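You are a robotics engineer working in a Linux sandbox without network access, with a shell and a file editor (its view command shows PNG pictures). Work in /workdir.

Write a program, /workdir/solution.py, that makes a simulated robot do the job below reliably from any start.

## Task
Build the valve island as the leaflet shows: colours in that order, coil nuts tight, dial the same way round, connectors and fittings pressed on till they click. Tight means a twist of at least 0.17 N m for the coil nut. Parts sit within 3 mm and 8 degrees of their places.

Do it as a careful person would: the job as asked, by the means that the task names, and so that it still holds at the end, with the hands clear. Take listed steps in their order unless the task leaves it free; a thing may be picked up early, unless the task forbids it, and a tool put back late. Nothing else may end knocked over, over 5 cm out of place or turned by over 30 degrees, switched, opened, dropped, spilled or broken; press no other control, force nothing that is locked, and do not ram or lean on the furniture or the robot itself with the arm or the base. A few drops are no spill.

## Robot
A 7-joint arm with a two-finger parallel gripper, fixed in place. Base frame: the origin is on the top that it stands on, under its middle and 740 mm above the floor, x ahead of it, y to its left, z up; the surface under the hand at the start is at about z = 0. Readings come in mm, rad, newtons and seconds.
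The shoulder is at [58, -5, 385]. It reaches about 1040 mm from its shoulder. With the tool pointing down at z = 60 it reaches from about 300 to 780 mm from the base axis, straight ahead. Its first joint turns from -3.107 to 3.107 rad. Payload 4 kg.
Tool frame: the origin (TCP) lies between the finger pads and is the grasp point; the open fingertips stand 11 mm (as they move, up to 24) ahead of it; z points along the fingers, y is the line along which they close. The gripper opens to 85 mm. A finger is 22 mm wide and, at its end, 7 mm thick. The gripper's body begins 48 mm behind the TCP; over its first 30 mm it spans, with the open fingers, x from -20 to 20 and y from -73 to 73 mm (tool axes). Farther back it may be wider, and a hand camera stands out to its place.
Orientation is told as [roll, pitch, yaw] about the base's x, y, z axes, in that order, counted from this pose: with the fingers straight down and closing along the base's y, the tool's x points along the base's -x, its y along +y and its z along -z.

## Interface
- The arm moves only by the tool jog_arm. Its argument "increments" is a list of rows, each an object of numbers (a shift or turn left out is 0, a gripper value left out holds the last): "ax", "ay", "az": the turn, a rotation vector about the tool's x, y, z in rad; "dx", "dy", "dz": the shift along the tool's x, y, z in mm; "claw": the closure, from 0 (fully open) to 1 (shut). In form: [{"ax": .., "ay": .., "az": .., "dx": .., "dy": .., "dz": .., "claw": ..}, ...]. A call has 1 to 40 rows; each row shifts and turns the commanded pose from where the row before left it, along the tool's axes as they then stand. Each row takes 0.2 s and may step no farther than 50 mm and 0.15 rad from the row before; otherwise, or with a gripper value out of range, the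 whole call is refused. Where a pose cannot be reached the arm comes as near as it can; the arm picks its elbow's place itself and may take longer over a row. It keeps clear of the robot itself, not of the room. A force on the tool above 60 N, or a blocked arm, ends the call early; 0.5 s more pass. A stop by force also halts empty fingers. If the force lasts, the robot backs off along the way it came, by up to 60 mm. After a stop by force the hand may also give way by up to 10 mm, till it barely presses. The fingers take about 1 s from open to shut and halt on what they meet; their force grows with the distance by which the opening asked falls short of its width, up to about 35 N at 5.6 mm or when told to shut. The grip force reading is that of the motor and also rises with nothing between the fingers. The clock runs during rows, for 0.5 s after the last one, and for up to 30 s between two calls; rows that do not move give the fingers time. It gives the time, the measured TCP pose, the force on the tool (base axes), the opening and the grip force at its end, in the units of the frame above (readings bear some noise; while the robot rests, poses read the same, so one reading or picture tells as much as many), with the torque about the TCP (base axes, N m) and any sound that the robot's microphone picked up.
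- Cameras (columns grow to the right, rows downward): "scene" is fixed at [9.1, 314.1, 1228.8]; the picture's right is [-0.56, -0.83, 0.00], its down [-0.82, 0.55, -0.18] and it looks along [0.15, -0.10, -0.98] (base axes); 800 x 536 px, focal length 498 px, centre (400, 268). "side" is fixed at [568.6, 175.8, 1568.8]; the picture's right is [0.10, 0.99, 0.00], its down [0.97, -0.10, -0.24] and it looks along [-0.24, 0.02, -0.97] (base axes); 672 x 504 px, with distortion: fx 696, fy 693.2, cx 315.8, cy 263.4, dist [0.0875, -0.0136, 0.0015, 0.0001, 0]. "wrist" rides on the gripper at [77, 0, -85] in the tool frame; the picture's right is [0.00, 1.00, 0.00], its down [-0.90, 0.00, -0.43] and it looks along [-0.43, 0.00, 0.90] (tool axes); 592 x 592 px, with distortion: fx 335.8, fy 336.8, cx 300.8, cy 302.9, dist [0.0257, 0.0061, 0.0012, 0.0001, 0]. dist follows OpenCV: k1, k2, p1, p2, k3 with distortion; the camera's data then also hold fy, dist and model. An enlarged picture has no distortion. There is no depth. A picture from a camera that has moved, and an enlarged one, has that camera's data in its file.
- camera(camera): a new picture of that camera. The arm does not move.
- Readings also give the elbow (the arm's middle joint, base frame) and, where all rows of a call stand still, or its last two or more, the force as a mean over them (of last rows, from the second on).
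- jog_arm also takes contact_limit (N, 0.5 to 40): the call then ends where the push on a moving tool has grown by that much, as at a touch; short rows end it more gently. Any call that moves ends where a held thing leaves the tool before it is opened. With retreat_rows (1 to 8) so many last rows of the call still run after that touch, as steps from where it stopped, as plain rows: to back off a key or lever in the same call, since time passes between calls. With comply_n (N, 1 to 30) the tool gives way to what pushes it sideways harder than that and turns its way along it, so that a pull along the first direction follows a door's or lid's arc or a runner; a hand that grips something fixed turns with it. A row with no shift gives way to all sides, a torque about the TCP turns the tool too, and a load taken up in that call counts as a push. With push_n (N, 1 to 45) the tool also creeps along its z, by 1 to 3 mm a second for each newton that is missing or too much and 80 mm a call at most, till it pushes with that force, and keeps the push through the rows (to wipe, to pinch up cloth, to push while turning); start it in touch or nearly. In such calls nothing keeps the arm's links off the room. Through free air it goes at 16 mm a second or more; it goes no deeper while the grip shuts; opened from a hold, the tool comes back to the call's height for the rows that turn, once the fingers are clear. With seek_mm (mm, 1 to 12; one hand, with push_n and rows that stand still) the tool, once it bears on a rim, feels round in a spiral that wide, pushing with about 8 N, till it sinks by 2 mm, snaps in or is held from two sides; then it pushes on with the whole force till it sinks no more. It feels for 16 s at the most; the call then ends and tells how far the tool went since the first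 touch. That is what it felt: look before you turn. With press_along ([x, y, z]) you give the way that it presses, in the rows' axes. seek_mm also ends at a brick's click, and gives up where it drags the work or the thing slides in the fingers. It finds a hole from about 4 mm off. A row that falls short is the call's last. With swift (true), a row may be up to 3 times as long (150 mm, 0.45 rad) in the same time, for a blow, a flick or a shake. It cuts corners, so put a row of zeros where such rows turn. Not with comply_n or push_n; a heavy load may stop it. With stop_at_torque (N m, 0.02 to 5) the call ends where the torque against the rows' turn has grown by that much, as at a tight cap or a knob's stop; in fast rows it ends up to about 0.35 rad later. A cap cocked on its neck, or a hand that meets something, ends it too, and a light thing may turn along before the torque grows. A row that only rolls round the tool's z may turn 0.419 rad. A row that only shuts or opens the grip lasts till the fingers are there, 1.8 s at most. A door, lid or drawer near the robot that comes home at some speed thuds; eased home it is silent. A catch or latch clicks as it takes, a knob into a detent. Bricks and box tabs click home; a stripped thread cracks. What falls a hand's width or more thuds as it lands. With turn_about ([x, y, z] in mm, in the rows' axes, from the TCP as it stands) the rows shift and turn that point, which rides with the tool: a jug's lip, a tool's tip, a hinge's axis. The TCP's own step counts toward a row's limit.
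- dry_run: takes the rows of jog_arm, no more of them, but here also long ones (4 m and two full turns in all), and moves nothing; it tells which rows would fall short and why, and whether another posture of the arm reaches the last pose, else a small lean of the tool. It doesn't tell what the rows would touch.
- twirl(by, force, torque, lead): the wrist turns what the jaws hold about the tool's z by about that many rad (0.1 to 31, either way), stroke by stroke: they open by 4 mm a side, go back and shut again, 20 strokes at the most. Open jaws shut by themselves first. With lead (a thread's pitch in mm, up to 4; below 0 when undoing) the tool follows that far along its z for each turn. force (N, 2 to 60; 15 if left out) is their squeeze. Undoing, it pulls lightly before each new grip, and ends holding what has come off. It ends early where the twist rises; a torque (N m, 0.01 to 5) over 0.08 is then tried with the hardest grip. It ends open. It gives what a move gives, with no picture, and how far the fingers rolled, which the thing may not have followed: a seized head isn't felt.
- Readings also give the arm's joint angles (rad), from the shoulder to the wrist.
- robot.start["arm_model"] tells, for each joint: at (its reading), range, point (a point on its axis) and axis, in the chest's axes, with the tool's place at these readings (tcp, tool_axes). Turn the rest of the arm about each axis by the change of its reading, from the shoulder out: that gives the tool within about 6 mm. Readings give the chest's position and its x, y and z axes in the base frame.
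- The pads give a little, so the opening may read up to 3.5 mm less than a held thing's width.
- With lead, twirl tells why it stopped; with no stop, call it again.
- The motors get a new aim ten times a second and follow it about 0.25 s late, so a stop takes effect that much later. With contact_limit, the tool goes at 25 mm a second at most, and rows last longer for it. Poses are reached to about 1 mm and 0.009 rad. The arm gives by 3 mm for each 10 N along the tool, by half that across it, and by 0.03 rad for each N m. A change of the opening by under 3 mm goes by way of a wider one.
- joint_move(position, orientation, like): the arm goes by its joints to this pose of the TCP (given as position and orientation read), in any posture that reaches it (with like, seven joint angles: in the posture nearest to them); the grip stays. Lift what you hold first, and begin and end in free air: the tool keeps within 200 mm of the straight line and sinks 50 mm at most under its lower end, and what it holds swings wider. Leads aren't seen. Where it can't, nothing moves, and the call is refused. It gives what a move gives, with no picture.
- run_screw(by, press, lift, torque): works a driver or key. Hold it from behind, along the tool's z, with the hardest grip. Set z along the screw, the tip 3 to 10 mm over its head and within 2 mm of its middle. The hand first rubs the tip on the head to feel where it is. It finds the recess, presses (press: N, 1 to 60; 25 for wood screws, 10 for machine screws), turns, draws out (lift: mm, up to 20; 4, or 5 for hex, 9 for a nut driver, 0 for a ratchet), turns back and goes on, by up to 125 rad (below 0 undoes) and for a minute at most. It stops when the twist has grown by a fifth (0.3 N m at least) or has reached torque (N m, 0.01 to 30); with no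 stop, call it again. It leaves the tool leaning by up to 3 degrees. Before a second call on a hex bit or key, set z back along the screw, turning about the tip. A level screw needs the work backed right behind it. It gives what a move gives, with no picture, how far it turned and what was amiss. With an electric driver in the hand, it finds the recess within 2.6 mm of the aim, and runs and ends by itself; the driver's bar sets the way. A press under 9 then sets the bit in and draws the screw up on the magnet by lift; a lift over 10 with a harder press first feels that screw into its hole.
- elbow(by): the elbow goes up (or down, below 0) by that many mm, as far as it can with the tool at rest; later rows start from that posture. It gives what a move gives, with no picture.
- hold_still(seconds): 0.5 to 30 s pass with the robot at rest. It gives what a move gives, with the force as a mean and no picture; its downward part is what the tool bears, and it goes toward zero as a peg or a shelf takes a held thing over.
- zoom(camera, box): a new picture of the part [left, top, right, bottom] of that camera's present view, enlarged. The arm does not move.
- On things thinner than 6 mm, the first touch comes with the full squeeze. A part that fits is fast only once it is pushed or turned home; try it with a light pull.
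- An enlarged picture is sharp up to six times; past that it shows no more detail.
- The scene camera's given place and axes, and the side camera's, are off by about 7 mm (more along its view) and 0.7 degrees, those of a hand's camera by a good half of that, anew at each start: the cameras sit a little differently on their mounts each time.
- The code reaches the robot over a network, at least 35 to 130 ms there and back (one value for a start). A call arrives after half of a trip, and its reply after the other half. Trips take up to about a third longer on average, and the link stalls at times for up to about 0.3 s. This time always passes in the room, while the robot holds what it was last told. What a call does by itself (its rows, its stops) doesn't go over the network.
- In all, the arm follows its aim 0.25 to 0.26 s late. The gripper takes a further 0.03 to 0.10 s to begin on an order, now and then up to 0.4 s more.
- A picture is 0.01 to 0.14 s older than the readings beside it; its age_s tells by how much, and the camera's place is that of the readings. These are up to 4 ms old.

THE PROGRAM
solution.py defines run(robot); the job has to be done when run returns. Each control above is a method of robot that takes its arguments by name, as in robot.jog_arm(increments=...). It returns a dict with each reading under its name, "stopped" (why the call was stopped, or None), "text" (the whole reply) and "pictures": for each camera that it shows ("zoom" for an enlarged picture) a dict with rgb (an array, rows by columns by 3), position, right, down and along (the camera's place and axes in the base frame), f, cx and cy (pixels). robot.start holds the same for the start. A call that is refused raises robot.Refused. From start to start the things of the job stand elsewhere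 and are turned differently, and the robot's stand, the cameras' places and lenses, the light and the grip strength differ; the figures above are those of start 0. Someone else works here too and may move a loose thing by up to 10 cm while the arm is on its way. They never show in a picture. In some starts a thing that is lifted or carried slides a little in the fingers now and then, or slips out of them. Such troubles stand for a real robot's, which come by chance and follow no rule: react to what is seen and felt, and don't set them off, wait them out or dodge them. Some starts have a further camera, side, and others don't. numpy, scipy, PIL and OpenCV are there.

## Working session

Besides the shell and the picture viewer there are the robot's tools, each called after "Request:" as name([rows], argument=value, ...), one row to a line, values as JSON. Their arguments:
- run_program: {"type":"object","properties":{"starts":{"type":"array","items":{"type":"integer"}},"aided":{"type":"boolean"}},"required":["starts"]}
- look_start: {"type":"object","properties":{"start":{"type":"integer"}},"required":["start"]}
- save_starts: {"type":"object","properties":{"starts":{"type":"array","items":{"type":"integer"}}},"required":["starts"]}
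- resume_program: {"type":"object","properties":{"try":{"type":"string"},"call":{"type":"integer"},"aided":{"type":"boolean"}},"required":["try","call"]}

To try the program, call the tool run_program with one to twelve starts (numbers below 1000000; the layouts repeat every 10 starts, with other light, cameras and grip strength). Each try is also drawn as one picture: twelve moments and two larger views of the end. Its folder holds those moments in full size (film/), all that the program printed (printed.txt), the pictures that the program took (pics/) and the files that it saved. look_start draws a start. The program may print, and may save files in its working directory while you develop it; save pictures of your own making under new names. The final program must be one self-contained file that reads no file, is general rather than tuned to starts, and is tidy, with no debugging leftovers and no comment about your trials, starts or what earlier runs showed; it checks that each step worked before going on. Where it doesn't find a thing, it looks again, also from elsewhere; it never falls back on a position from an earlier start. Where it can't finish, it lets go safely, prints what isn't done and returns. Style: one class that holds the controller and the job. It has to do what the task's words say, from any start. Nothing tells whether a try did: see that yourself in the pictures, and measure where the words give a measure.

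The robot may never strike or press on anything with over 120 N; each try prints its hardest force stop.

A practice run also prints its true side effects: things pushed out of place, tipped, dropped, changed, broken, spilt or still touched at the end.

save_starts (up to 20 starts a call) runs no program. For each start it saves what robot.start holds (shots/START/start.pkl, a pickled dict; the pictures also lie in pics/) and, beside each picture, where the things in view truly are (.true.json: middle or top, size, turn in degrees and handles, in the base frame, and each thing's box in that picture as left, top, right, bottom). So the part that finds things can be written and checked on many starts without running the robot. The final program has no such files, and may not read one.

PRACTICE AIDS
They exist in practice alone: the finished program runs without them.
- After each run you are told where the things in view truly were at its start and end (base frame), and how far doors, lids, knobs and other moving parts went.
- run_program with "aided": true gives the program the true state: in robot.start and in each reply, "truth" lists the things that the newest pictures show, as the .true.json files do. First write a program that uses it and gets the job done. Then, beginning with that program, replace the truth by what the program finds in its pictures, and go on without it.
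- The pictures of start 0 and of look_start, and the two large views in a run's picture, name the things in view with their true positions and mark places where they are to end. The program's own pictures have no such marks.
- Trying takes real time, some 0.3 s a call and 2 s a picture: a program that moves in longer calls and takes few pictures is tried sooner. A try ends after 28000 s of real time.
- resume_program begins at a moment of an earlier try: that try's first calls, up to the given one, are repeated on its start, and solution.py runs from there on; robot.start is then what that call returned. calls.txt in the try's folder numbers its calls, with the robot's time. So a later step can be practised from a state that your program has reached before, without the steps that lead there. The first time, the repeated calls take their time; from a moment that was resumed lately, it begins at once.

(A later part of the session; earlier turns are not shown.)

```bash
cd /workdir; ls dev; wc -l dev/p?.py; cat dev/mk.sh; cat dev/p1.py
```

```text
ba.py
ba2.py
ba3.py
base0.py
base1.py
cal0.pkl
cal0.py
chroma.py
core.py
e1.py
e2.py
e3.py
e4.py
feat.py
full.py
grip.py
harness.py
k0.py
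kin.py
mk.sh
mont.py
off.py
ortho.py
p1.py
p2.py
p3.py
p3_old.py
p4.py
pfit.py
stand.py
tri.py
truth.py
  360 dev/p1.py
  306 dev/p2.py
  300 dev/p3.py
  322 dev/p4.py
 1288 total
#!/bin/bash
cd /workdir; cat dev/p1.py dev/p2.py dev/p3.py dev/p4.py dev/harness.py "$@" > solution.py; python3 -m py_compile solution.py
"""Builds the valve island that the leaflet shows, guided by the wrist camera and by touch.

Lengths are in mm, angles in rad, poses are 4 x 4 matrices. A part's frame has its origin at the
foot of the hole or socket it is mounted by, z up and x toward the back of the island.
"""
from functools import lru_cache
from itertools import islice, permutations, product
from types import SimpleNamespace as Rec

import cv2
import numpy as np
from numpy import pi
from numpy.linalg import inv, norm
from scipy.optimize import least_squares
from scipy.spatial.transform import Rotation


# ---------------------------------------------------------------- geometry

def shift(x=0.0, y=0.0, z=0.0):
    pose = np.eye(4)
    pose[:3, 3] = x, y, z
    return pose


def turn(x=0.0, y=0.0, z=0.0):
    pose = np.eye(4)
    pose[:3, :3] = cv2.Rodrigues(np.array([x, y, z], float))[0]
    return pose


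def frame(x_axis, y_axis, z_axis, origin):
    return np.vstack([np.column_stack([x_axis, y_axis, z_axis, origin]), [0, 0, 0, 1]])


def flat(x, y, yaw, z=0.0):
    return shift(x, y, z) @ turn(z=yaw)


def nudge(step):
    return shift(*step[:3]) @ turn(*step[3:])


def carry(pose, points):
    return np.asarray(points, float) @ pose[:3, :3].T + pose[:3, 3]


def rotvec(pose):
    return Rotation.from_matrix(pose[:3, :3]).as_rotvec()


def yaw_of(pose):
    return np.arctan2(pose[1, 0], pose[0, 0])


def tilt_of(pose):
    return np.arccos(np.clip(pose[2, 2], -1, 1))


def apart(a, b):
    """Distance and angle between two poses."""
    return norm(a[:3, 3] - b[:3, 3]), norm(rotvec(inv(a) @ b))


def wrap(angle):
    return (angle + pi) % (2 * pi) - pi


def box(x, y, z, pose=np.eye(4)):
    """A box given by its extents along the axes of a pose."""
    low, high = np.sort([x, y, z], axis=1).T
    middle = pose @ shift(*(low + high) / 2)
    half = (high - low) / 2
    corners = carry(middle, half * np.array(list(product((-1, 1), repeat=3))))
    return Rec(round=False, frame=middle, back=inv(middle), half=half, corners=corners)


def drum(radius, z, top_radius=None, pose=np.eye(4)):
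    """A cylinder or blunt cone round the z axis of a pose."""
    radii = np.array([radius, top_radius or radius], float)
    solid = box((-radii.max(), radii.max()), (-radii.max(), radii.max()), z, pose)
    solid.round, solid.radii = True, radii
    solid.corners = np.vstack([circle(r, h, pose, 20)[0] for r, h in zip(radii, z)])
    return solid


def moved(solid, pose):
    middle = pose @ solid.frame
    return Rec(**{**vars(solid), "frame": middle, "back": inv(middle), "corners": carry(pose, solid.corners)})


def distance(solid, points):
    """Signed distance of points from a solid."""
    local = carry(solid.back, points)
    over = np.abs(local) - solid.half
    if solid.round:
        radius = np.interp(local[..., 2], [-solid.half[2], solid.half[2]], solid.radii)
        over = np.stack([np.hypot(local[..., 0], local[..., 1]) - radius, over[..., 2]], -1)
    return norm(np.maximum(over, 0), axis=-1) + np.minimum(over.max(-1), 0)


def skin(solid, spacing):
    """Points spread over a solid's surface."""
    axes = [np.linspace(-h, h, int(2 * h / spacing) + 2) for h in solid.half]
    grid = np.stack(np.meshgrid(*axes), -1).reshape(-1, 3)
    grid = grid[np.isclose(np.abs(grid), solid.half).any(1)]
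    if solid.round:
        grid[:, :2] /= np.maximum(norm(grid[:, :2], axis=1, keepdims=True) / solid.half[0], 1)
    return carry(solid.frame, grid)


def hides(solid, points, eye):
    """Which points lie behind a solid as seen from the eye."""
    normals, limits = np.vstack([np.eye(3), -np.eye(3)]), np.tile(solid.half, 2)
    if solid.round:
        angles = np.arange(32) * pi / 16
        slope = (solid.radii[0] - solid.radii[1]) / (2 * solid.half[2])
        normals = np.vstack([normals, np.c_[np.cos(angles), np.sin(angles), np.full(32, slope)]])
        limits = np.r_[limits, np.full(32, solid.radii.mean())]
    start = carry(solid.back, points)
    room = limits - 0.15 - start @ normals.T
    rate = (carry(solid.back, eye) - start) @ normals.T
    cut = room / np.where(np.abs(rate) < 1e-9, 1e-9, rate)
    enter = np.where(rate < -1e-9, cut, 0).max(1)
    return enter < np.where(rate >= -1e-9, cut, 1).min(1)


def circle(radius, z, pose=np.eye(4), count=None):
    """Points and tangents along a circle."""
    angles = np.linspace(0, 2 * pi, count or max(20, int(4 * radius)), endpoint=False)
    cos, sin, one = np.cos(angles), np.sin(angles), np.ones_like(angles)
    return carry(pose, np.c_[radius * cos, radius * sin, z * one]), np.c_[-sin, cos, 0 * one] @ pose[:3, :3].T


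def segment(a, b, spacing=1.6):
    """Points and tangents along a straight edge."""
    a, b = np.array(a, float), np.array(b, float)
    count = max(3, int(norm(b - a) / spacing))
    steps = (np.arange(count)[:, None] + 1) / (count + 1)
    return a + steps * (b - a), np.tile((b - a) / norm(b - a), (count, 1))


def edges_of(solid, eye):
    """A solid's edges and, if it is round, its outline as seen from the eye."""
    if not solid.round:
        return [segment(solid.corners[i], solid.corners[i | bit])
                for i in range(8) for bit in (1, 2, 4) if not i & bit]
    heights = -solid.half[2], solid.half[2]
    found = [circle(r, h, solid.frame) for r, h in zip(solid.radii, heights)]
    x, y, z = carry(solid.back, eye)
    radius = solid.radii.mean() + (solid.radii[1] - solid.radii[0]) * z / (2 * solid.half[2])
    if np.hypot(x, y) > 1.3 * abs(radius):
        for side in (-1, 1):
            angle = np.arctan2(y, x) + side * np.arccos(radius / np.hypot(x, y))
            ends = [(r * np.cos(angle), r * np.sin(angle), h) for r, h in zip(solid.radii, heights)]
            found.append(segment(*carry(solid.frame, ends)))
    return found


# ---------------------------------------------------------------- the robot

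DOWN = turn(y=pi)                       # fingers down, closing along y
SHOULDER = np.array([60.0, 0.0, 385.0])
HAND_LENGTH, UPPER_ARM, FOREARM, LINK_RADIUS = 309.5, 420.8, 314.3, 50.0
WRIST_REACH = 243.0, 725.0              # least and greatest distance of the wrist from the shoulder
FULLY_OPEN = 85.0
MAST = [drum(30, (100, 900), pose=shift(-58, 175)), box((-75, 38), (122, 230), (772, 890))]
STAND = MAST + [box((-90, 122), (-131, 218), (68, 101)), drum(120, (0, 14)), drum(52, (100, 430), pose=shift(60))]


def fingertip(gap):
    """How far the fingertips stand ahead of the TCP at an opening."""
    return np.interp(gap, [0, 17, 25, 35, 43, 54, 65, 75, 85],
                     [24.0, 24.2, 23.9, 23.2, 22.2, 20.4, 17.9, 14.8, 10.9])


def fingers(gap):
    """Boxes round both fingers and the palm, in the tool frame."""
    tip, inner, elbow = fingertip(gap), gap / 2, 63 + 0.15 * gap
    pieces = [(11, inner, inner + 7.3, tip - 38, tip), (8, inner + 7, inner + 14, tip - 46, tip - 6.5),
              (19.5, inner - 1, inner + 15, tip - 58, tip - 39), (14, inner + 14, inner + 34, tip - 58, tip - 46),
              (19.5, inner - 4, (inner + 40 + elbow) / 2, tip - 72, tip - 58),
              (19.5, 0.3 * inner, elbow, -84, tip - 72)]
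    return [box((-wide, wide), (side * y0, side * y1), (z0, z1))
            for side in (-1, 1) for wide, y0, y1, z0, z1 in pieces] + [box((-20, 20), (-25, 25), (-75, -48))]


HAND_BODY = [box((-20, 20), (-72, 72), (-100, -84)), drum(43, (-145, -98)), box((-55, -30), (-13, 13), (-125, -85)),
             box((58, 99), (-14, 14), (-120, -83)), box((0, 78), (-46, 46), (-190, -135)), drum(48, (-350, -145))]


@lru_cache(None)
def hand_points(gap, fine=True):
    """Points over the whole hand at an opening, in the tool frame."""
    spacing = 4 if fine else 14
    return np.vstack([skin(solid, spacing) for solid in fingers(gap)]
                     + [skin(solid, spacing + norm(solid.half) / 7) for solid in HAND_BODY])


def clearance(points, solids, enough=30):
    """The least distance of points from solids, up to what is enough."""
    low, high = points.min(0), points.max(0)
    for solid in solids:
        own_low, own_high = solid.corners.min(0) - max(enough, 0), solid.corners.max(0) + max(enough, 0)
        if (own_low < high).all() and (own_high > low).all():
            near = points[((points > own_low) & (points < own_high)).all(1)]
            enough = min(enough, distance(solid, near).min(initial=enough))
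    return enough


def straight(start, goal, step):
    """Tool poses in small steps along a straight line."""
    count = int(max(np.divide(apart(start, goal), (step, 0.13)))) + 1
    way, spin = goal[:3, 3] - start[:3, 3], rotvec(inv(start) @ goal)
    return [shift(*way * part) @ start @ turn(*spin * part) for part in np.arange(1, count + 1) / count]


def over_table(bearing, radius, height=350.0):
    """A tool pose with the fingers down and the camera on the far side of the hand."""
    return shift(*SHOULDER[:2]) @ turn(z=bearing) @ flat(radius, 0, pi, height) @ DOWN


def arm_of(start):
    """The arm's joints and its tool, in the base frame."""
    model, chest = start["arm_model"], frame(*start["chest axes"], start["chest position"])
    axes = np.array(model["axis"]) @ chest[:3, :3].T
    return Rec(at=np.array(model["at"]), range=np.array(model["range"]), points=carry(chest, model["point"]),
               axes=axes / norm(axes, axis=1, keepdims=True), tool=chest @ frame(*model["tool_axes"], model["tcp"]))


def tool_at(arm, joints):
    """The tool's pose at joint angles, and how it moves with each of them."""
    chain, axes, points = np.eye(4), [], []
    for axis, point, angle in zip(arm.axes, arm.points, joints - arm.at):
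        axes.append(chain[:3, :3] @ axis)
        points.append(carry(chain, point))
        link = turn(*axis * angle)
        link[:3, 3] = point - link[:3, :3] @ point
        chain = chain @ link
    tool = chain @ arm.tool
    return tool, np.c_[np.cross(axes, tool[:3, 3] - points), axes].T


def upright_posture(pose):
    """Rough joint angles for a tool pose with the elbow straight up, or None if the wrist cannot be there."""
    x, y, z = pose[:3, 3] - HAND_LENGTH * pose[:3, 2] - SHOULDER
    span, bearing = np.sqrt(x * x + y * y + z * z), np.arctan2(y, x)
    if not WRIST_REACH[0] < span < WRIST_REACH[1] or abs(bearing) > 2.3:
        return None
    elbow = np.arccos((span ** 2 - UPPER_ARM ** 2 - FOREARM ** 2) / (2 * UPPER_ARM * FOREARM))
    shoulder = np.arccos(z / span) - np.arcsin(FOREARM * np.sin(elbow) / span)
    local = turn(z=-bearing) @ pose
    pitch = pi - np.arctan2(local[0, 2], -local[2, 2])
    twist = np.arctan2(local[1, 0] + local[0, 1], local[0, 0] - local[1, 1])
    return np.array([bearing, shoulder, 0, elbow, 0, pitch - shoulder - elbow, twist])


def clear_of_mast(joints, pose, margin=20):
    """Whether the upper arm and the forearm keep a margin from the robot's mast."""
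    bearing, lean = joints[:2]
    elbow = SHOULDER + UPPER_ARM * np.array([np.sin(lean) * np.cos(bearing), np.sin(lean) * np.sin(bearing), np.cos(lean)])
    links = np.vstack([np.linspace(elbow, end, 16) for end in (SHOULDER, pose[:3, 3] - HAND_LENGTH * pose[:3, 2])])
    return all(distance(solid, links).min() > LINK_RADIUS + margin for solid in MAST)


def solve_joints(arm, pose, wanted, stiffness):
    """The joint angles that reach a tool pose and lie nearest to the wanted ones, or None."""
    joints, weights, pull = wanted.copy(), np.array([1, 1, 1, 300, 300, 300]), np.diag(stiffness)
    for _ in range(25):
        tool, slopes = tool_at(arm, joints)
        miss = np.r_[pose[:3, 3] - tool[:3, 3], rotvec(pose @ inv(tool))] * weights
        step = np.linalg.lstsq(np.vstack([slopes * weights[:, None], pull, 0.7 * np.eye(7)]),
                               np.r_[miss, pull @ (wanted - joints), np.zeros(7)], rcond=None)[0]
        joints += step * min(1, 0.3 / (np.abs(step).max() + 1e-9))
        if np.abs(step).max() < 2e-3:
            break
    return joints if norm(miss) < 1 else None


def posture_for(arm, pose, near=None):
    """Joint angles for a tool pose, near the given ones or with the elbow up, swung clear of the mast; or None."""
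    upright = upright_posture(pose)
    if upright is None or upright[1] < 0.08:
        return None
    wanted = upright if near is None else near
    needed = [0.3, 0.2, 1.9, 0.002, 1.2, 0.05, 0.08] if near is None else 0
    for swing in (0, 0.3, 0.6, 0.9):
        stiffness = [2 if swing else 0.6, 0.2, 1.2, 0.2, 1, 0.2, 0.4 + 4 * max(abs(wanted[6]) - 2.2, 0)]
        joints = solve_joints(arm, pose, wanted - swing * np.array([1, 0, 1, 0, 0, 0, 0]), stiffness)
        if joints is None or (np.minimum(joints - arm.range[:, 0], arm.range[:, 1] - joints) <= needed).any():
            return None
        if clear_of_mast(joints, pose, 32):
            return joints
    return None


# ---------------------------------------------------------------- the parts and the island

def outline(x, y, z, pose=np.eye(4)):
    """The edges of a printed rectangle."""
    corners = carry(pose, [(x[0], y[0], z), (x[1], y[0], z), (x[1], y[1], z), (x[0], y[1], z)])
    return [segment(a, b, 0.8) for a, b in zip(corners, np.roll(corners, 1, 0))]


FORWARD = turn(y=-pi / 2)               # z toward the front of the island
ENDWAYS, ANY_WAY = (pi, 0.0), tuple(np.arange(24) * pi / 12)

# solids and marks: what the camera sees of it; width: between the fingers; tips: x and z of the
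# fingertips on it; grips: the ways round it can be held; alike: turns that leave it the same;
# entry: how far over its seat it meets the stud, plug or nipple; lean: how far the hand may lean on it.
PARTS = {
    "body": Rec(solids=[box((-46.9, 18.8), (-14.85, 14.85), (0, 24)), drum(4.5, (47, 49.2), pose=shift(z=12.2) @ FORWARD)],
                marks=[circle(4.5, 24, count=40), circle(3.5, 24, shift(-32), 30)],
                width=30, tips=[(-14, 8), (-22, 10), (-22, 14)], grips=ENDWAYS, alike=(0,), entry=63, lean=0.33),
    "coil": Rec(solids=[box((-17, 16.9), (-13.8, 13.8), (0, 29.9)), box((-47, -17), (-13.7, 13.7), (0, 13.7)),
                        box((-35.7, -30.5), (-5, 5), (13.7, 22.6))],
                marks=[circle(4.4, 29.9, count=40)],
                width=28, tips=[(-5, 10), (-2, 16)], grips=ENDWAYS, alike=(0,), entry=39, lean=0.33),
    "nut": Rec(solids=[drum(11.45, (0, 14))], marks=[circle(4.3, 14, count=40)],
               width=23.5, tips=[(0, 2.5), (0, 5)], grips=(pi,), alike=ANY_WAY, entry=9, lean=0.035),
    "connector": Rec(solids=[box((-10.9, 10.9), (-10.9, 10.9), (0, 26)), drum(5.9, (10.9, 19), 4.3, shift(z=17) @ FORWARD)],
                     marks=[circle(3.4, 26)],
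                     width=22, tips=[(0, 7), (0, 12)], grips=ENDWAYS, alike=(0,), entry=9, lean=0.33),
    "silencer": Rec(solids=[drum(9.4, (0, 12.2)), drum(9.1, (12.2, 32.3), 7.6)], marks=[],
                    width=19, tips=[(0, 3), (0, 7)], grips=(pi,), alike=ANY_WAY, entry=10, lean=0.33),
    "cap": Rec(solids=[drum(9.9, (0, 20)), drum(11.3, (20, 23.6))], marks=[],
               width=22.5, tips=[(0, 8), (0, 13)], grips=(pi,), alike=ANY_WAY, entry=10, lean=0.33),
    "gauge": Rec(solids=[drum(10.6, (0, 13.9)), drum(18.9, (13.9, 29.4))],
                 marks=[circle(17.1, 29.4), *outline((-13.6, -9.6), (-4, 4), 29.4),
                        *outline((2, 12.4), (-0.6, 0.6), 29.4, turn(z=0.75 * pi))],
                 width=38, tips=[(0, 13), (0, 17)], grips=ANY_WAY, alike=(0,), entry=10, lean=0.33),
}
for _part in PARTS.values():
    _part.points = np.vstack([skin(solid, 5) for solid in _part.solids])
    _part.middle = (_part.points.min(0) + _part.points.max(0)) / 2
    _part.radius = norm(_part.points - _part.middle, axis=1).max()

# The island's frame lies on the table, under the stud of station 1.
DECK, STUD_TOP, SHOULDER_TOP = 38.0, 101.0, 41.6
STATIONS = [0.0, -54.0, -108.0, -162.0]
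STACK = [("coil", 0, 24), ("nut", 0, 54), ("connector", -33, 38)]       # on each body: kind, x, height over the deck
PORTS = np.array([(x, y, DECK + 0.3) for y in STATIONS for x in (15, -17)])
NIPPLES = np.array([(x, y, SHOULDER_TOP) for x, y in ((10, -218), (-38, -218), (-40, -278), (6, -278))])
MANIFOLD = [box((-66, 38), (-346, 62), (0, 9)), box((-59, 31), (-310, 30), (0, DECK)), box((-70, -59), (-182, 20), (10, 30))]
MANIFOLD += [drum(4, (DECK, STUD_TOP), pose=shift(y=y)) for y in STATIONS]
MANIFOLD += [drum(3, (DECK, 68), pose=shift(-32, y)) for y in STATIONS]
MANIFOLD += [drum(radius, (DECK, top), pose=shift(x, y)) for x, y, _ in NIPPLES for radius, top in ((10.5, SHOULDER_TOP), (5, 52))]


# The leaflet's frame lies on the table under the middle of its foot. On its page, x runs right and y up.
PAGE = turn(z=-pi / 2) @ turn(x=pi / 3)
LEAFLET = Rec(solids=[box((-212.5, 212.5), (0, 301), (-3, 0), PAGE)], marks=[])
LEAFLET_ROOM = [box((-217, 217), (-3, 305), (-12, 3), PAGE), box((-217, 217), (0, 240), (-135, 0), PAGE)]
DRAWN_BODIES = np.array([(-40 + 15 * station, 56.3 - 3.1 * station, 0) for station in range(4)])
DRAWN_NIPPLES = np.array([(92.5 - 0.3085 * y, 50.5 + 0.3085 * x, 0) for x, y, _ in NIPPLES])


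def hold_of(part, tip, way, lean):
    """The tool's pose in a part's frame, leaning about the line along which the fingers close."""
    return shift(tip[0], 0, tip[1]) @ turn(z=way) @ turn(y=lean) @ DOWN @ shift(z=-fingertip(part.width))
```

```bash
cd /workdir; cat dev/p2.py
```

```text
# ---------------------------------------------------------------- pictures

def lens_of(picture):
    return np.array([[picture["f"], 0, picture["cx"]], [0, picture.get("fy", picture["f"]), picture["cy"]], [0, 0, 1]])


def view_of(picture, tool, mount):
    """A picture without distortion, with the camera's place."""
    rgb, lens, pose = np.ascontiguousarray(picture["rgb"]), lens_of(picture), tool @ mount
    if "dist" in picture:
        distortion = np.array(picture["dist"], float)
        lens = cv2.getOptimalNewCameraMatrix(lens, distortion, rgb.shape[1::-1], 0)[0]
        rgb = cv2.undistort(rgb, lens_of(picture), distortion, None, lens)
    tone = np.log(cv2.GaussianBlur(rgb.astype(np.float32), (0, 0), 0.8) + 6)
    return Rec(tone=tone, size=np.array(rgb.shape[1::-1]), focal=np.diag(lens)[:2], centre=lens[:2, 2],
               tool=tool, pose=pose, back=inv(pose), eye=pose[:3, 3])


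def project(view, points):
    local = carry(view.back, points)
    return local[..., :2] / np.maximum(local[..., 2:], 1) * view.focal + view.centre


def sight(view, pixels, plane):
    """Where the rays through pixels meet the xy plane of a pose, in that pose's axes."""
    camera = inv(plane) @ view.pose
    across = (np.asarray(pixels, float) - view.centre) / view.focal
    rays = across @ camera[:3, :2].T + camera[:3, 2]
    return camera[:3, 3] + rays * camera[2, 3] / np.maximum(-rays[..., 2:], 1e-3)


def framed(view, pixels, border=4):
    return ((pixels >= border) & (pixels < view.size - border)).all(-1)


def sample(image, pixels):
    """An image's values at a grid of pixels."""
    pixels = pixels.astype(np.float32)
    return cv2.remap(image, pixels[..., 0], pixels[..., 1], cv2.INTER_LINEAR, borderMode=cv2.BORDER_REPLICATE)


def hue(tone):
    """Warmth, greenness and lightness. Shade alters only the last."""
    red, green, blue = np.moveaxis(tone, -1, 0)
    return np.stack([red - blue, green - (red + blue) / 2, (red + green + blue) / 3], -1)


def hidden(solids, points, eye):
    covered = np.zeros(len(points), bool)
    rays = points - eye
    for solid in solids:
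        middle = solid.frame[:3, 3] - eye
        along = np.clip(rays @ middle / (rays ** 2).sum(1), 0, 1)
        near = norm(rays * along[:, None] - middle, axis=1) < norm(solid.half)
        covered[near] |= hides(solid, points[near], eye)
    return covered


def grown(solid, by):
    return Rec(**{**vars(solid), "half": solid.half + by, "radii": getattr(solid, "radii", 0) + by})


def open_table(view, screens):
    """The pixels whose rays reach the table's level near the robot without meeting a screen."""
    grid = np.stack(np.meshgrid(*[np.arange(1.5, size, 4) for size in view.size]), -1)
    points = sight(view, grid.reshape(-1, 2), shift(z=1)) + [0, 0, 1]
    free = (norm(points - SHOULDER, axis=1) < 1050) & (points[:, 0] > -150)
    free &= norm(points[:, :2] - view.eye[:2], axis=1) < 1.3 * view.eye[2]
    free &= ~hidden([grown(solid, 4) for solid in screens], points, view.eye)
    free = free.reshape(grid.shape[:2]).astype(np.uint8)
    return cv2.resize(free, tuple(view.size), interpolation=cv2.INTER_NEAREST).astype(bool)


def patches(mask, least):
    """Each connected patch of a mask as an array of pixels."""
    count, labels, stats, _ = cv2.connectedComponentsWithStats(mask.astype(np.uint8))
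    for label in range(1, count):
        left, top, width, height, area = stats[label]
        if area >= least:
            yield np.argwhere(labels[top:top + height, left:left + width] == label)[:, ::-1] + [left, top]


def black_dots(view, plane):
    """Middles, in pixels, of the whole black dots of a port's size on a plane."""
    light = view.tone.mean(-1)
    size = int(14 * view.focal[0] / (view.eye[2] - plane[2, 3])) | 1
    depth = cv2.morphologyEx(np.exp(light), cv2.MORPH_CLOSE, np.ones((size, size), np.uint8)) / np.exp(light)
    found = []
    for pixels in patches(depth > 1.7, 12):
        spots = sight(view, pixels, plane)[:, :2]
        radii = 2 * np.sqrt(np.maximum(np.linalg.eigvalsh(np.cov(spots.T)), 0))
        slack = 0.15 + 0.7 * view.eye[2] / view.focal[0]
        if framed(view, pixels).all() and np.ptp(radii) < slack and abs(radii.mean() - 4) < 0.3 + slack:
            found.append(project(view, carry(plane, np.r_[spots.mean(0), 0])))
    return np.reshape(found, (-1, 2))


def align(model, seen):
    """The flat pose that best carries model points onto seen ones."""
    a, b = [p[:, 0] + 1j * p[:, 1] for p in (model, seen)]
    spin = np.exp(1j * np.angle(np.vdot(a - a.mean(), b - b.mean())))
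    origin = b.mean() - spin * a.mean()
    return flat(origin.real, origin.imag, np.angle(spin))


def find_manifold(view):
    """The island's frame, from the pattern of brass nipples and black ports, or None."""
    colour = hue(view.tone)
    colour -= np.median(colour, (0, 1))
    brass = [sight(view, p.mean(0), shift(z=SHOULDER_TOP))
             for p in patches((colour[..., 0] > 0.6) & (colour[..., 1] > 0.08), 60)]
    dots = sight(view, black_dots(view, shift(z=DECK)), shift(z=DECK))
    best, most = None, 7
    for nipple, dot, own_nipple, own_dot in product(brass, dots, NIPPLES[2:], PORTS[:6]):
        if abs(norm(nipple - dot) - norm((own_nipple - own_dot)[:2])) > 6:
            continue
        pose = align(np.array([own_nipple, own_dot]), np.array([nipple, dot]))
        pairs = [(own, seen) for group, found in ((NIPPLES, brass), (PORTS, dots))
                 for own, seen in product(group, found) if norm((carry(pose, own) - seen)[:2]) < 6]
        if len(pairs) > most:
            best, most = align(*np.swapaxes(pairs, 0, 1)), len(pairs)
    return best


# Warmth, greenness and lightness beside the table's, share of warm pixels, and area in mm^2.
LOOKS = {
    ("body", "red"): (1.49, -0.65, -0.8, 0.8, 2700), ("body", "green"): (-0.18, 0.72, -0.75, 0, 2600),
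    ("body", "blue"): (-1.04, 0.06, -0.45, 0, 2600), ("body", "yellow"): (1.42, 0.36, -0.15, 0.8, 2700),
    ("coil", None): (0.21, -0.03, -0.88, 0, 1950), ("nut", None): (1.14, 0.26, -0.4, 0.7, 660),
    ("connector", None): (0.17, -0.02, -0.05, 0.06, 600), ("silencer", None): (0.52, 0, -0.72, 0.4, 520),
    ("cap", None): (0.98, -0.4, -0.5, 0.7, 720), ("gauge", None): (0.24, -0.01, 0.33, 0, 1220),
}


def beside_table(view, free):
    """A view's colours less the table's, and the pixels that stand out from it."""
    colour = hue(view.tone)
    colour -= np.median(colour[free], 0)
    differs = (colour[..., 0] > 0.09) | (colour[..., 0] < -0.25) | (colour[..., 1] > 0.15)
    differs = cv2.morphologyEx(differs.astype(np.uint8), cv2.MORPH_OPEN, np.ones((2, 2), np.uint8))
    return colour, cv2.morphologyEx(differs, cv2.MORPH_CLOSE, np.ones((3, 3), np.uint8)).astype(bool)


def find_things(view, colour, differs, free):
    """The things that stand out from the table, each with the part it most resembles."""
    inside = cv2.erode(free.astype(np.uint8), np.ones((3, 3), np.uint8), borderValue=0)
    found = []
    for pixels in patches(differs & free, 30):
        columns, rows = pixels.T
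        outline = sight(view, cv2.convexHull(pixels)[:, 0], shift(z=14))[:, :2].astype(np.float32)
        (x, y), size, degrees = cv2.minAreaRect(outline)
        area, whole = cv2.contourArea(outline), inside[rows, columns].all()
        if area < 200 or min(size) < 10 or max(size) > 130:
            continue
        shades = colour[rows, columns]
        look = np.r_[np.median(shades, 0), np.mean(shades[:, 0] > 0.6)]
        unlike = {name: np.hypot(norm((look - own[:4]) / [0.25, 0.13, 0.35, 0.2]),
                                 np.log(area / own[4]) / (0.3 if whole or area > own[4] else 0.9))
                  for name, own in LOOKS.items()}
        name = min(unlike, key=unlike.get)
        if whole or unlike[name] < 2:
            spot = np.array([x, y, 14])
            hull = box((-size[0] / 2, size[0] / 2), (-size[1] / 2, size[1] / 2), (0, 34), flat(x, y, np.radians(degrees)))
            blur = norm(spot - view.eye) ** 3 / view.eye[2] ** 2 * (1 if whole else 3)
            found.append(Rec(name=name, unlike=unlike, spot=spot, solids=[hull], blur=blur, pose=None))
    return found


def thing_at(name, pose):
    """An entry for the list of loose things, for a known part at a pose."""
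    part = PARTS[name[0]]
    return Rec(name=name, unlike={other: 9 * (other != name) for other in LOOKS}, blur=np.inf, pose=pose,
               spot=np.r_[carry(pose, part.middle)[:2], 14], solids=[moved(solid, pose) for solid in part.solids])


def shown_edges(part, pose, view, screens):
    """Points and tangents on those edges of a part that a view can show, in the part's frame."""
    eye = carry(inv(pose), view.eye)
    pieces = [edge for solid in part.solids for edge in edges_of(solid, eye)] + part.marks
    points, tangents = map(np.vstack, zip(*pieces))
    placed = carry(pose, points)
    shown = framed(view, project(view, placed)) & ~hidden(part.solids, points, eye) & ~hidden(screens, placed, view.eye)
    return points[shown], tangents[shown]


def match_edges(view, points, tangents, reach):
    """For each edge point: how far to its side the picture's edge lies, how strong that is, and which way it faces."""
    rays = points - view.eye
    sideways = np.cross(rays, tangents)
    square = norm(sideways, axis=1) / norm(rays, axis=1)
    sideways /= np.maximum(norm(sideways, axis=1, keepdims=True), 1e-9)
    pitch = max(0.15, 0.7 * norm(rays, axis=1).mean() / view.focal[0])
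    steps = pitch * np.arange(-int(reach / pitch) - 3, int(reach / pitch) + 4)
    grid = points[:, None] + steps[:, None] * sideways[:, None]
    profile = sum(sample(view.tone, project(view, grid + slide * tangents[:, None])) for slide in (-0.5, 0, 0.5)) / 3
    change = norm(profile[:, 2:] - profile[:, :-2], axis=-1)
    before, at, after = change[:, :-2], change[:, 1:-1], change[:, 2:]
    strength = np.where((at >= before) & (at > after), at ** 2 / (at ** 2 + 0.07 ** 2), 0)
    best = np.arange(len(points)), (strength * at ** 0.25 * np.exp(-(steps[2:-2] / reach) ** 2)).argmax(1)
    fine = 0.5 * (before - after)[best] / np.minimum((before - 2 * at + after)[best], -1e-6)
    return steps[2:-2][best[1]] + pitch * np.clip(fine, -1, 1), strength[best] * (square > 0.25), sideways


def fit_edges(part, pose, view, pivot, spread, screens, reaches=(4, 3, 2, 1.2, 0.8)):
    """Moves a part about a pivot, within a spread, onto its edges in a view. Gives its pose and the share that match."""
    spread, total, share = np.array(spread, float), np.zeros(6), 0.0
    for reach in reaches:
        points, tangents = shown_edges(part, pose, view, screens)
        if len(points) < 12:
            return pose, 0.0
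        points = carry(pose, points)
        miss, weight, sideways = match_edges(view, points, tangents @ pose[:3, :3].T, reach)
        sideways = sideways @ pivot[:3, :3]
        slope, step = np.c_[sideways, np.cross(carry(inv(pivot), points), sideways)] * spread, np.zeros(6)
        for _ in range(6):
            trust = weight / (1 + ((miss - slope @ step) / (0.3 * reach)) ** 2)
            step = np.linalg.solve(slope.T * trust @ slope + np.eye(6), slope.T @ (trust * miss) - total)
        total += step
        pose = pivot @ nudge(step * spread) @ inv(pivot) @ pose
        share = np.mean(weight * np.exp(-((miss - slope @ step) / 0.5) ** 2))
    return pose, share


def locate(part, spot, view, screens):
    """The pose of a part that stands near a spot on the table, and the share of its edges that match."""
    def refined(pose, reaches):
        return fit_edges(part, pose, view, shift(*carry(pose, part.middle)), (5, 5, 0, 0, 0, 0.3 * (len(part.alike) == 1)), screens, reaches)

    ways = ANY_WAY if len(part.alike) == 1 else (0,)
    tries = [refined(flat(*spot[:2], way) @ shift(-part.middle[0]), (6, 4, 2)) for way in ways]
    tries.sort(key=lambda found: -found[1])
    return max((refined(pose, (3, 2, 1.2, 0.8)) for pose, _ in tries[:6]), key=lambda found: found[1])


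def lattice(xs, ys):
    """A grid of points in the xy plane, with a row for each y."""
    return np.stack(np.meshgrid(xs, ys, [0.0]), -1)[:, :, 0]


def find_leaflet(view, island, screens):
    """The leaflet's frame, from the pale band that its foot makes on the table behind the island, or None."""
    colour = hue(view.tone)
    table = sample(colour, project(view, carry(island, lattice(np.arange(50, 110, 4), np.arange(-400, 100, 4)))))
    colour -= np.median(table, (0, 1))
    paper = np.where((colour[..., 0] > 0.12) & (colour[..., 2] > 0), 1, -1) * open_table(view, screens)
    foot = -np.ones((241, 21), np.float32)
    foot[14:-14, 10:] = 1
    grid, best, most = lattice(np.arange(-140, 141, 2), np.arange(-440, 441, 2)), None, 0.6 * foot.size
    for yaw in np.arange(-0.5, 0.5, 0.01):
        place = island @ flat(200, -140, yaw)
        pixels = project(view, carry(place, grid))
        scores = cv2.matchTemplate(sample(paper.astype(np.float32), pixels) * framed(view, pixels), foot, cv2.TM_CCORR)
        row, column = np.unravel_index(scores.argmax(), scores.shape)
        if scores.max() > most:
            best, most = place @ shift(*grid[row + 120, column + 10]), scores.max()
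    if best is not None:
        return fit_edges(LEAFLET, best, view, best, (8, 8, 0, 0, 0, 0.03), screens, (12, 8, 5, 3))[0]
    return None


def print_round(view, page, point, reach):
    """The colours of a square of the page's lowest panels, beside the paper's, at five pixels a millimetre."""
    steps = np.arange(-reach, reach + 0.1, 0.2)
    square, blank = point + lattice(steps, steps), lattice(point[0] + np.arange(-15, 15), (14, 17, 78, 81))
    ink, paper = [hue(sample(view.tone, project(view, carry(page, grid)))) for grid in (square, blank)]
    return ink - np.median(paper, (0, 1))


INKS = {"red": (0.6, -0.34), "green": (-0.17, 0.36), "blue": (-0.66, -0.06), "yellow": (0.74, 0.17)}


def read_colours(view, page):
    """The colours of the valve bodies in the drawing of the finished island, from station 1 on, or None."""
    seen = np.array([np.median(print_round(view, page, point, 2), (0, 1))[:2] for point in DRAWN_BODIES])
    misses = {order: norm(seen - [INKS[name] for name in order], axis=1) for order in permutations(INKS)}
    order = min(misses, key=lambda order: misses[order].sum())
    return order if misses[order].max() < 0.3 else None


def read_dial(light):
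    """How a drawn dial is turned, from its label lying toward the bottom of the page, or None."""
    bright = light > np.percentile(light, (30, 90)).mean()
    (x, y), radius = cv2.minEnclosingCircle(max(patches(bright, 1), key=len).astype(np.float32))
    rows, columns = np.indices(light.shape)
    spokes = columns - x + 1j * (rows - y)
    ring = np.abs(np.abs(spokes) / radius - 0.63) < 0.1
    dark = np.maximum(np.median(light[ring]) - light[ring], 0) ** 3
    label = 1j * np.sum(dark * spokes[ring] / np.abs(spokes[ring])) / (dark.sum() + 1e-9)
    if abs(radius - 24.5) > 3 or abs(label) < 0.85:
        return None
    quarter = np.round(np.angle(label) / (pi / 2)) * pi / 2
    return quarter if abs(np.angle(label) - quarter) < 0.2 else np.angle(label)


def read_fittings(view, page):
    """The kind and turn of the fitting on each nipple in the drawing from above, or None."""
    middles = np.array([np.median(print_round(view, page, point, 2), (0, 1)) for point in DRAWN_NIPPLES])
    cap, gauge = middles[:, 1].argmin(), middles[:, 2].argmax()
    dial = read_dial(print_round(view, page, DRAWN_NIPPLES[gauge], 8)[..., 2])
    if cap == gauge or middles[cap, 1] > -0.25 or dial is None:
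        return None
    fittings = [("silencer", 0.0)] * len(NIPPLES)
    fittings[cap], fittings[gauge] = ("cap", 0.0), ("gauge", dial)
    return fittings
```

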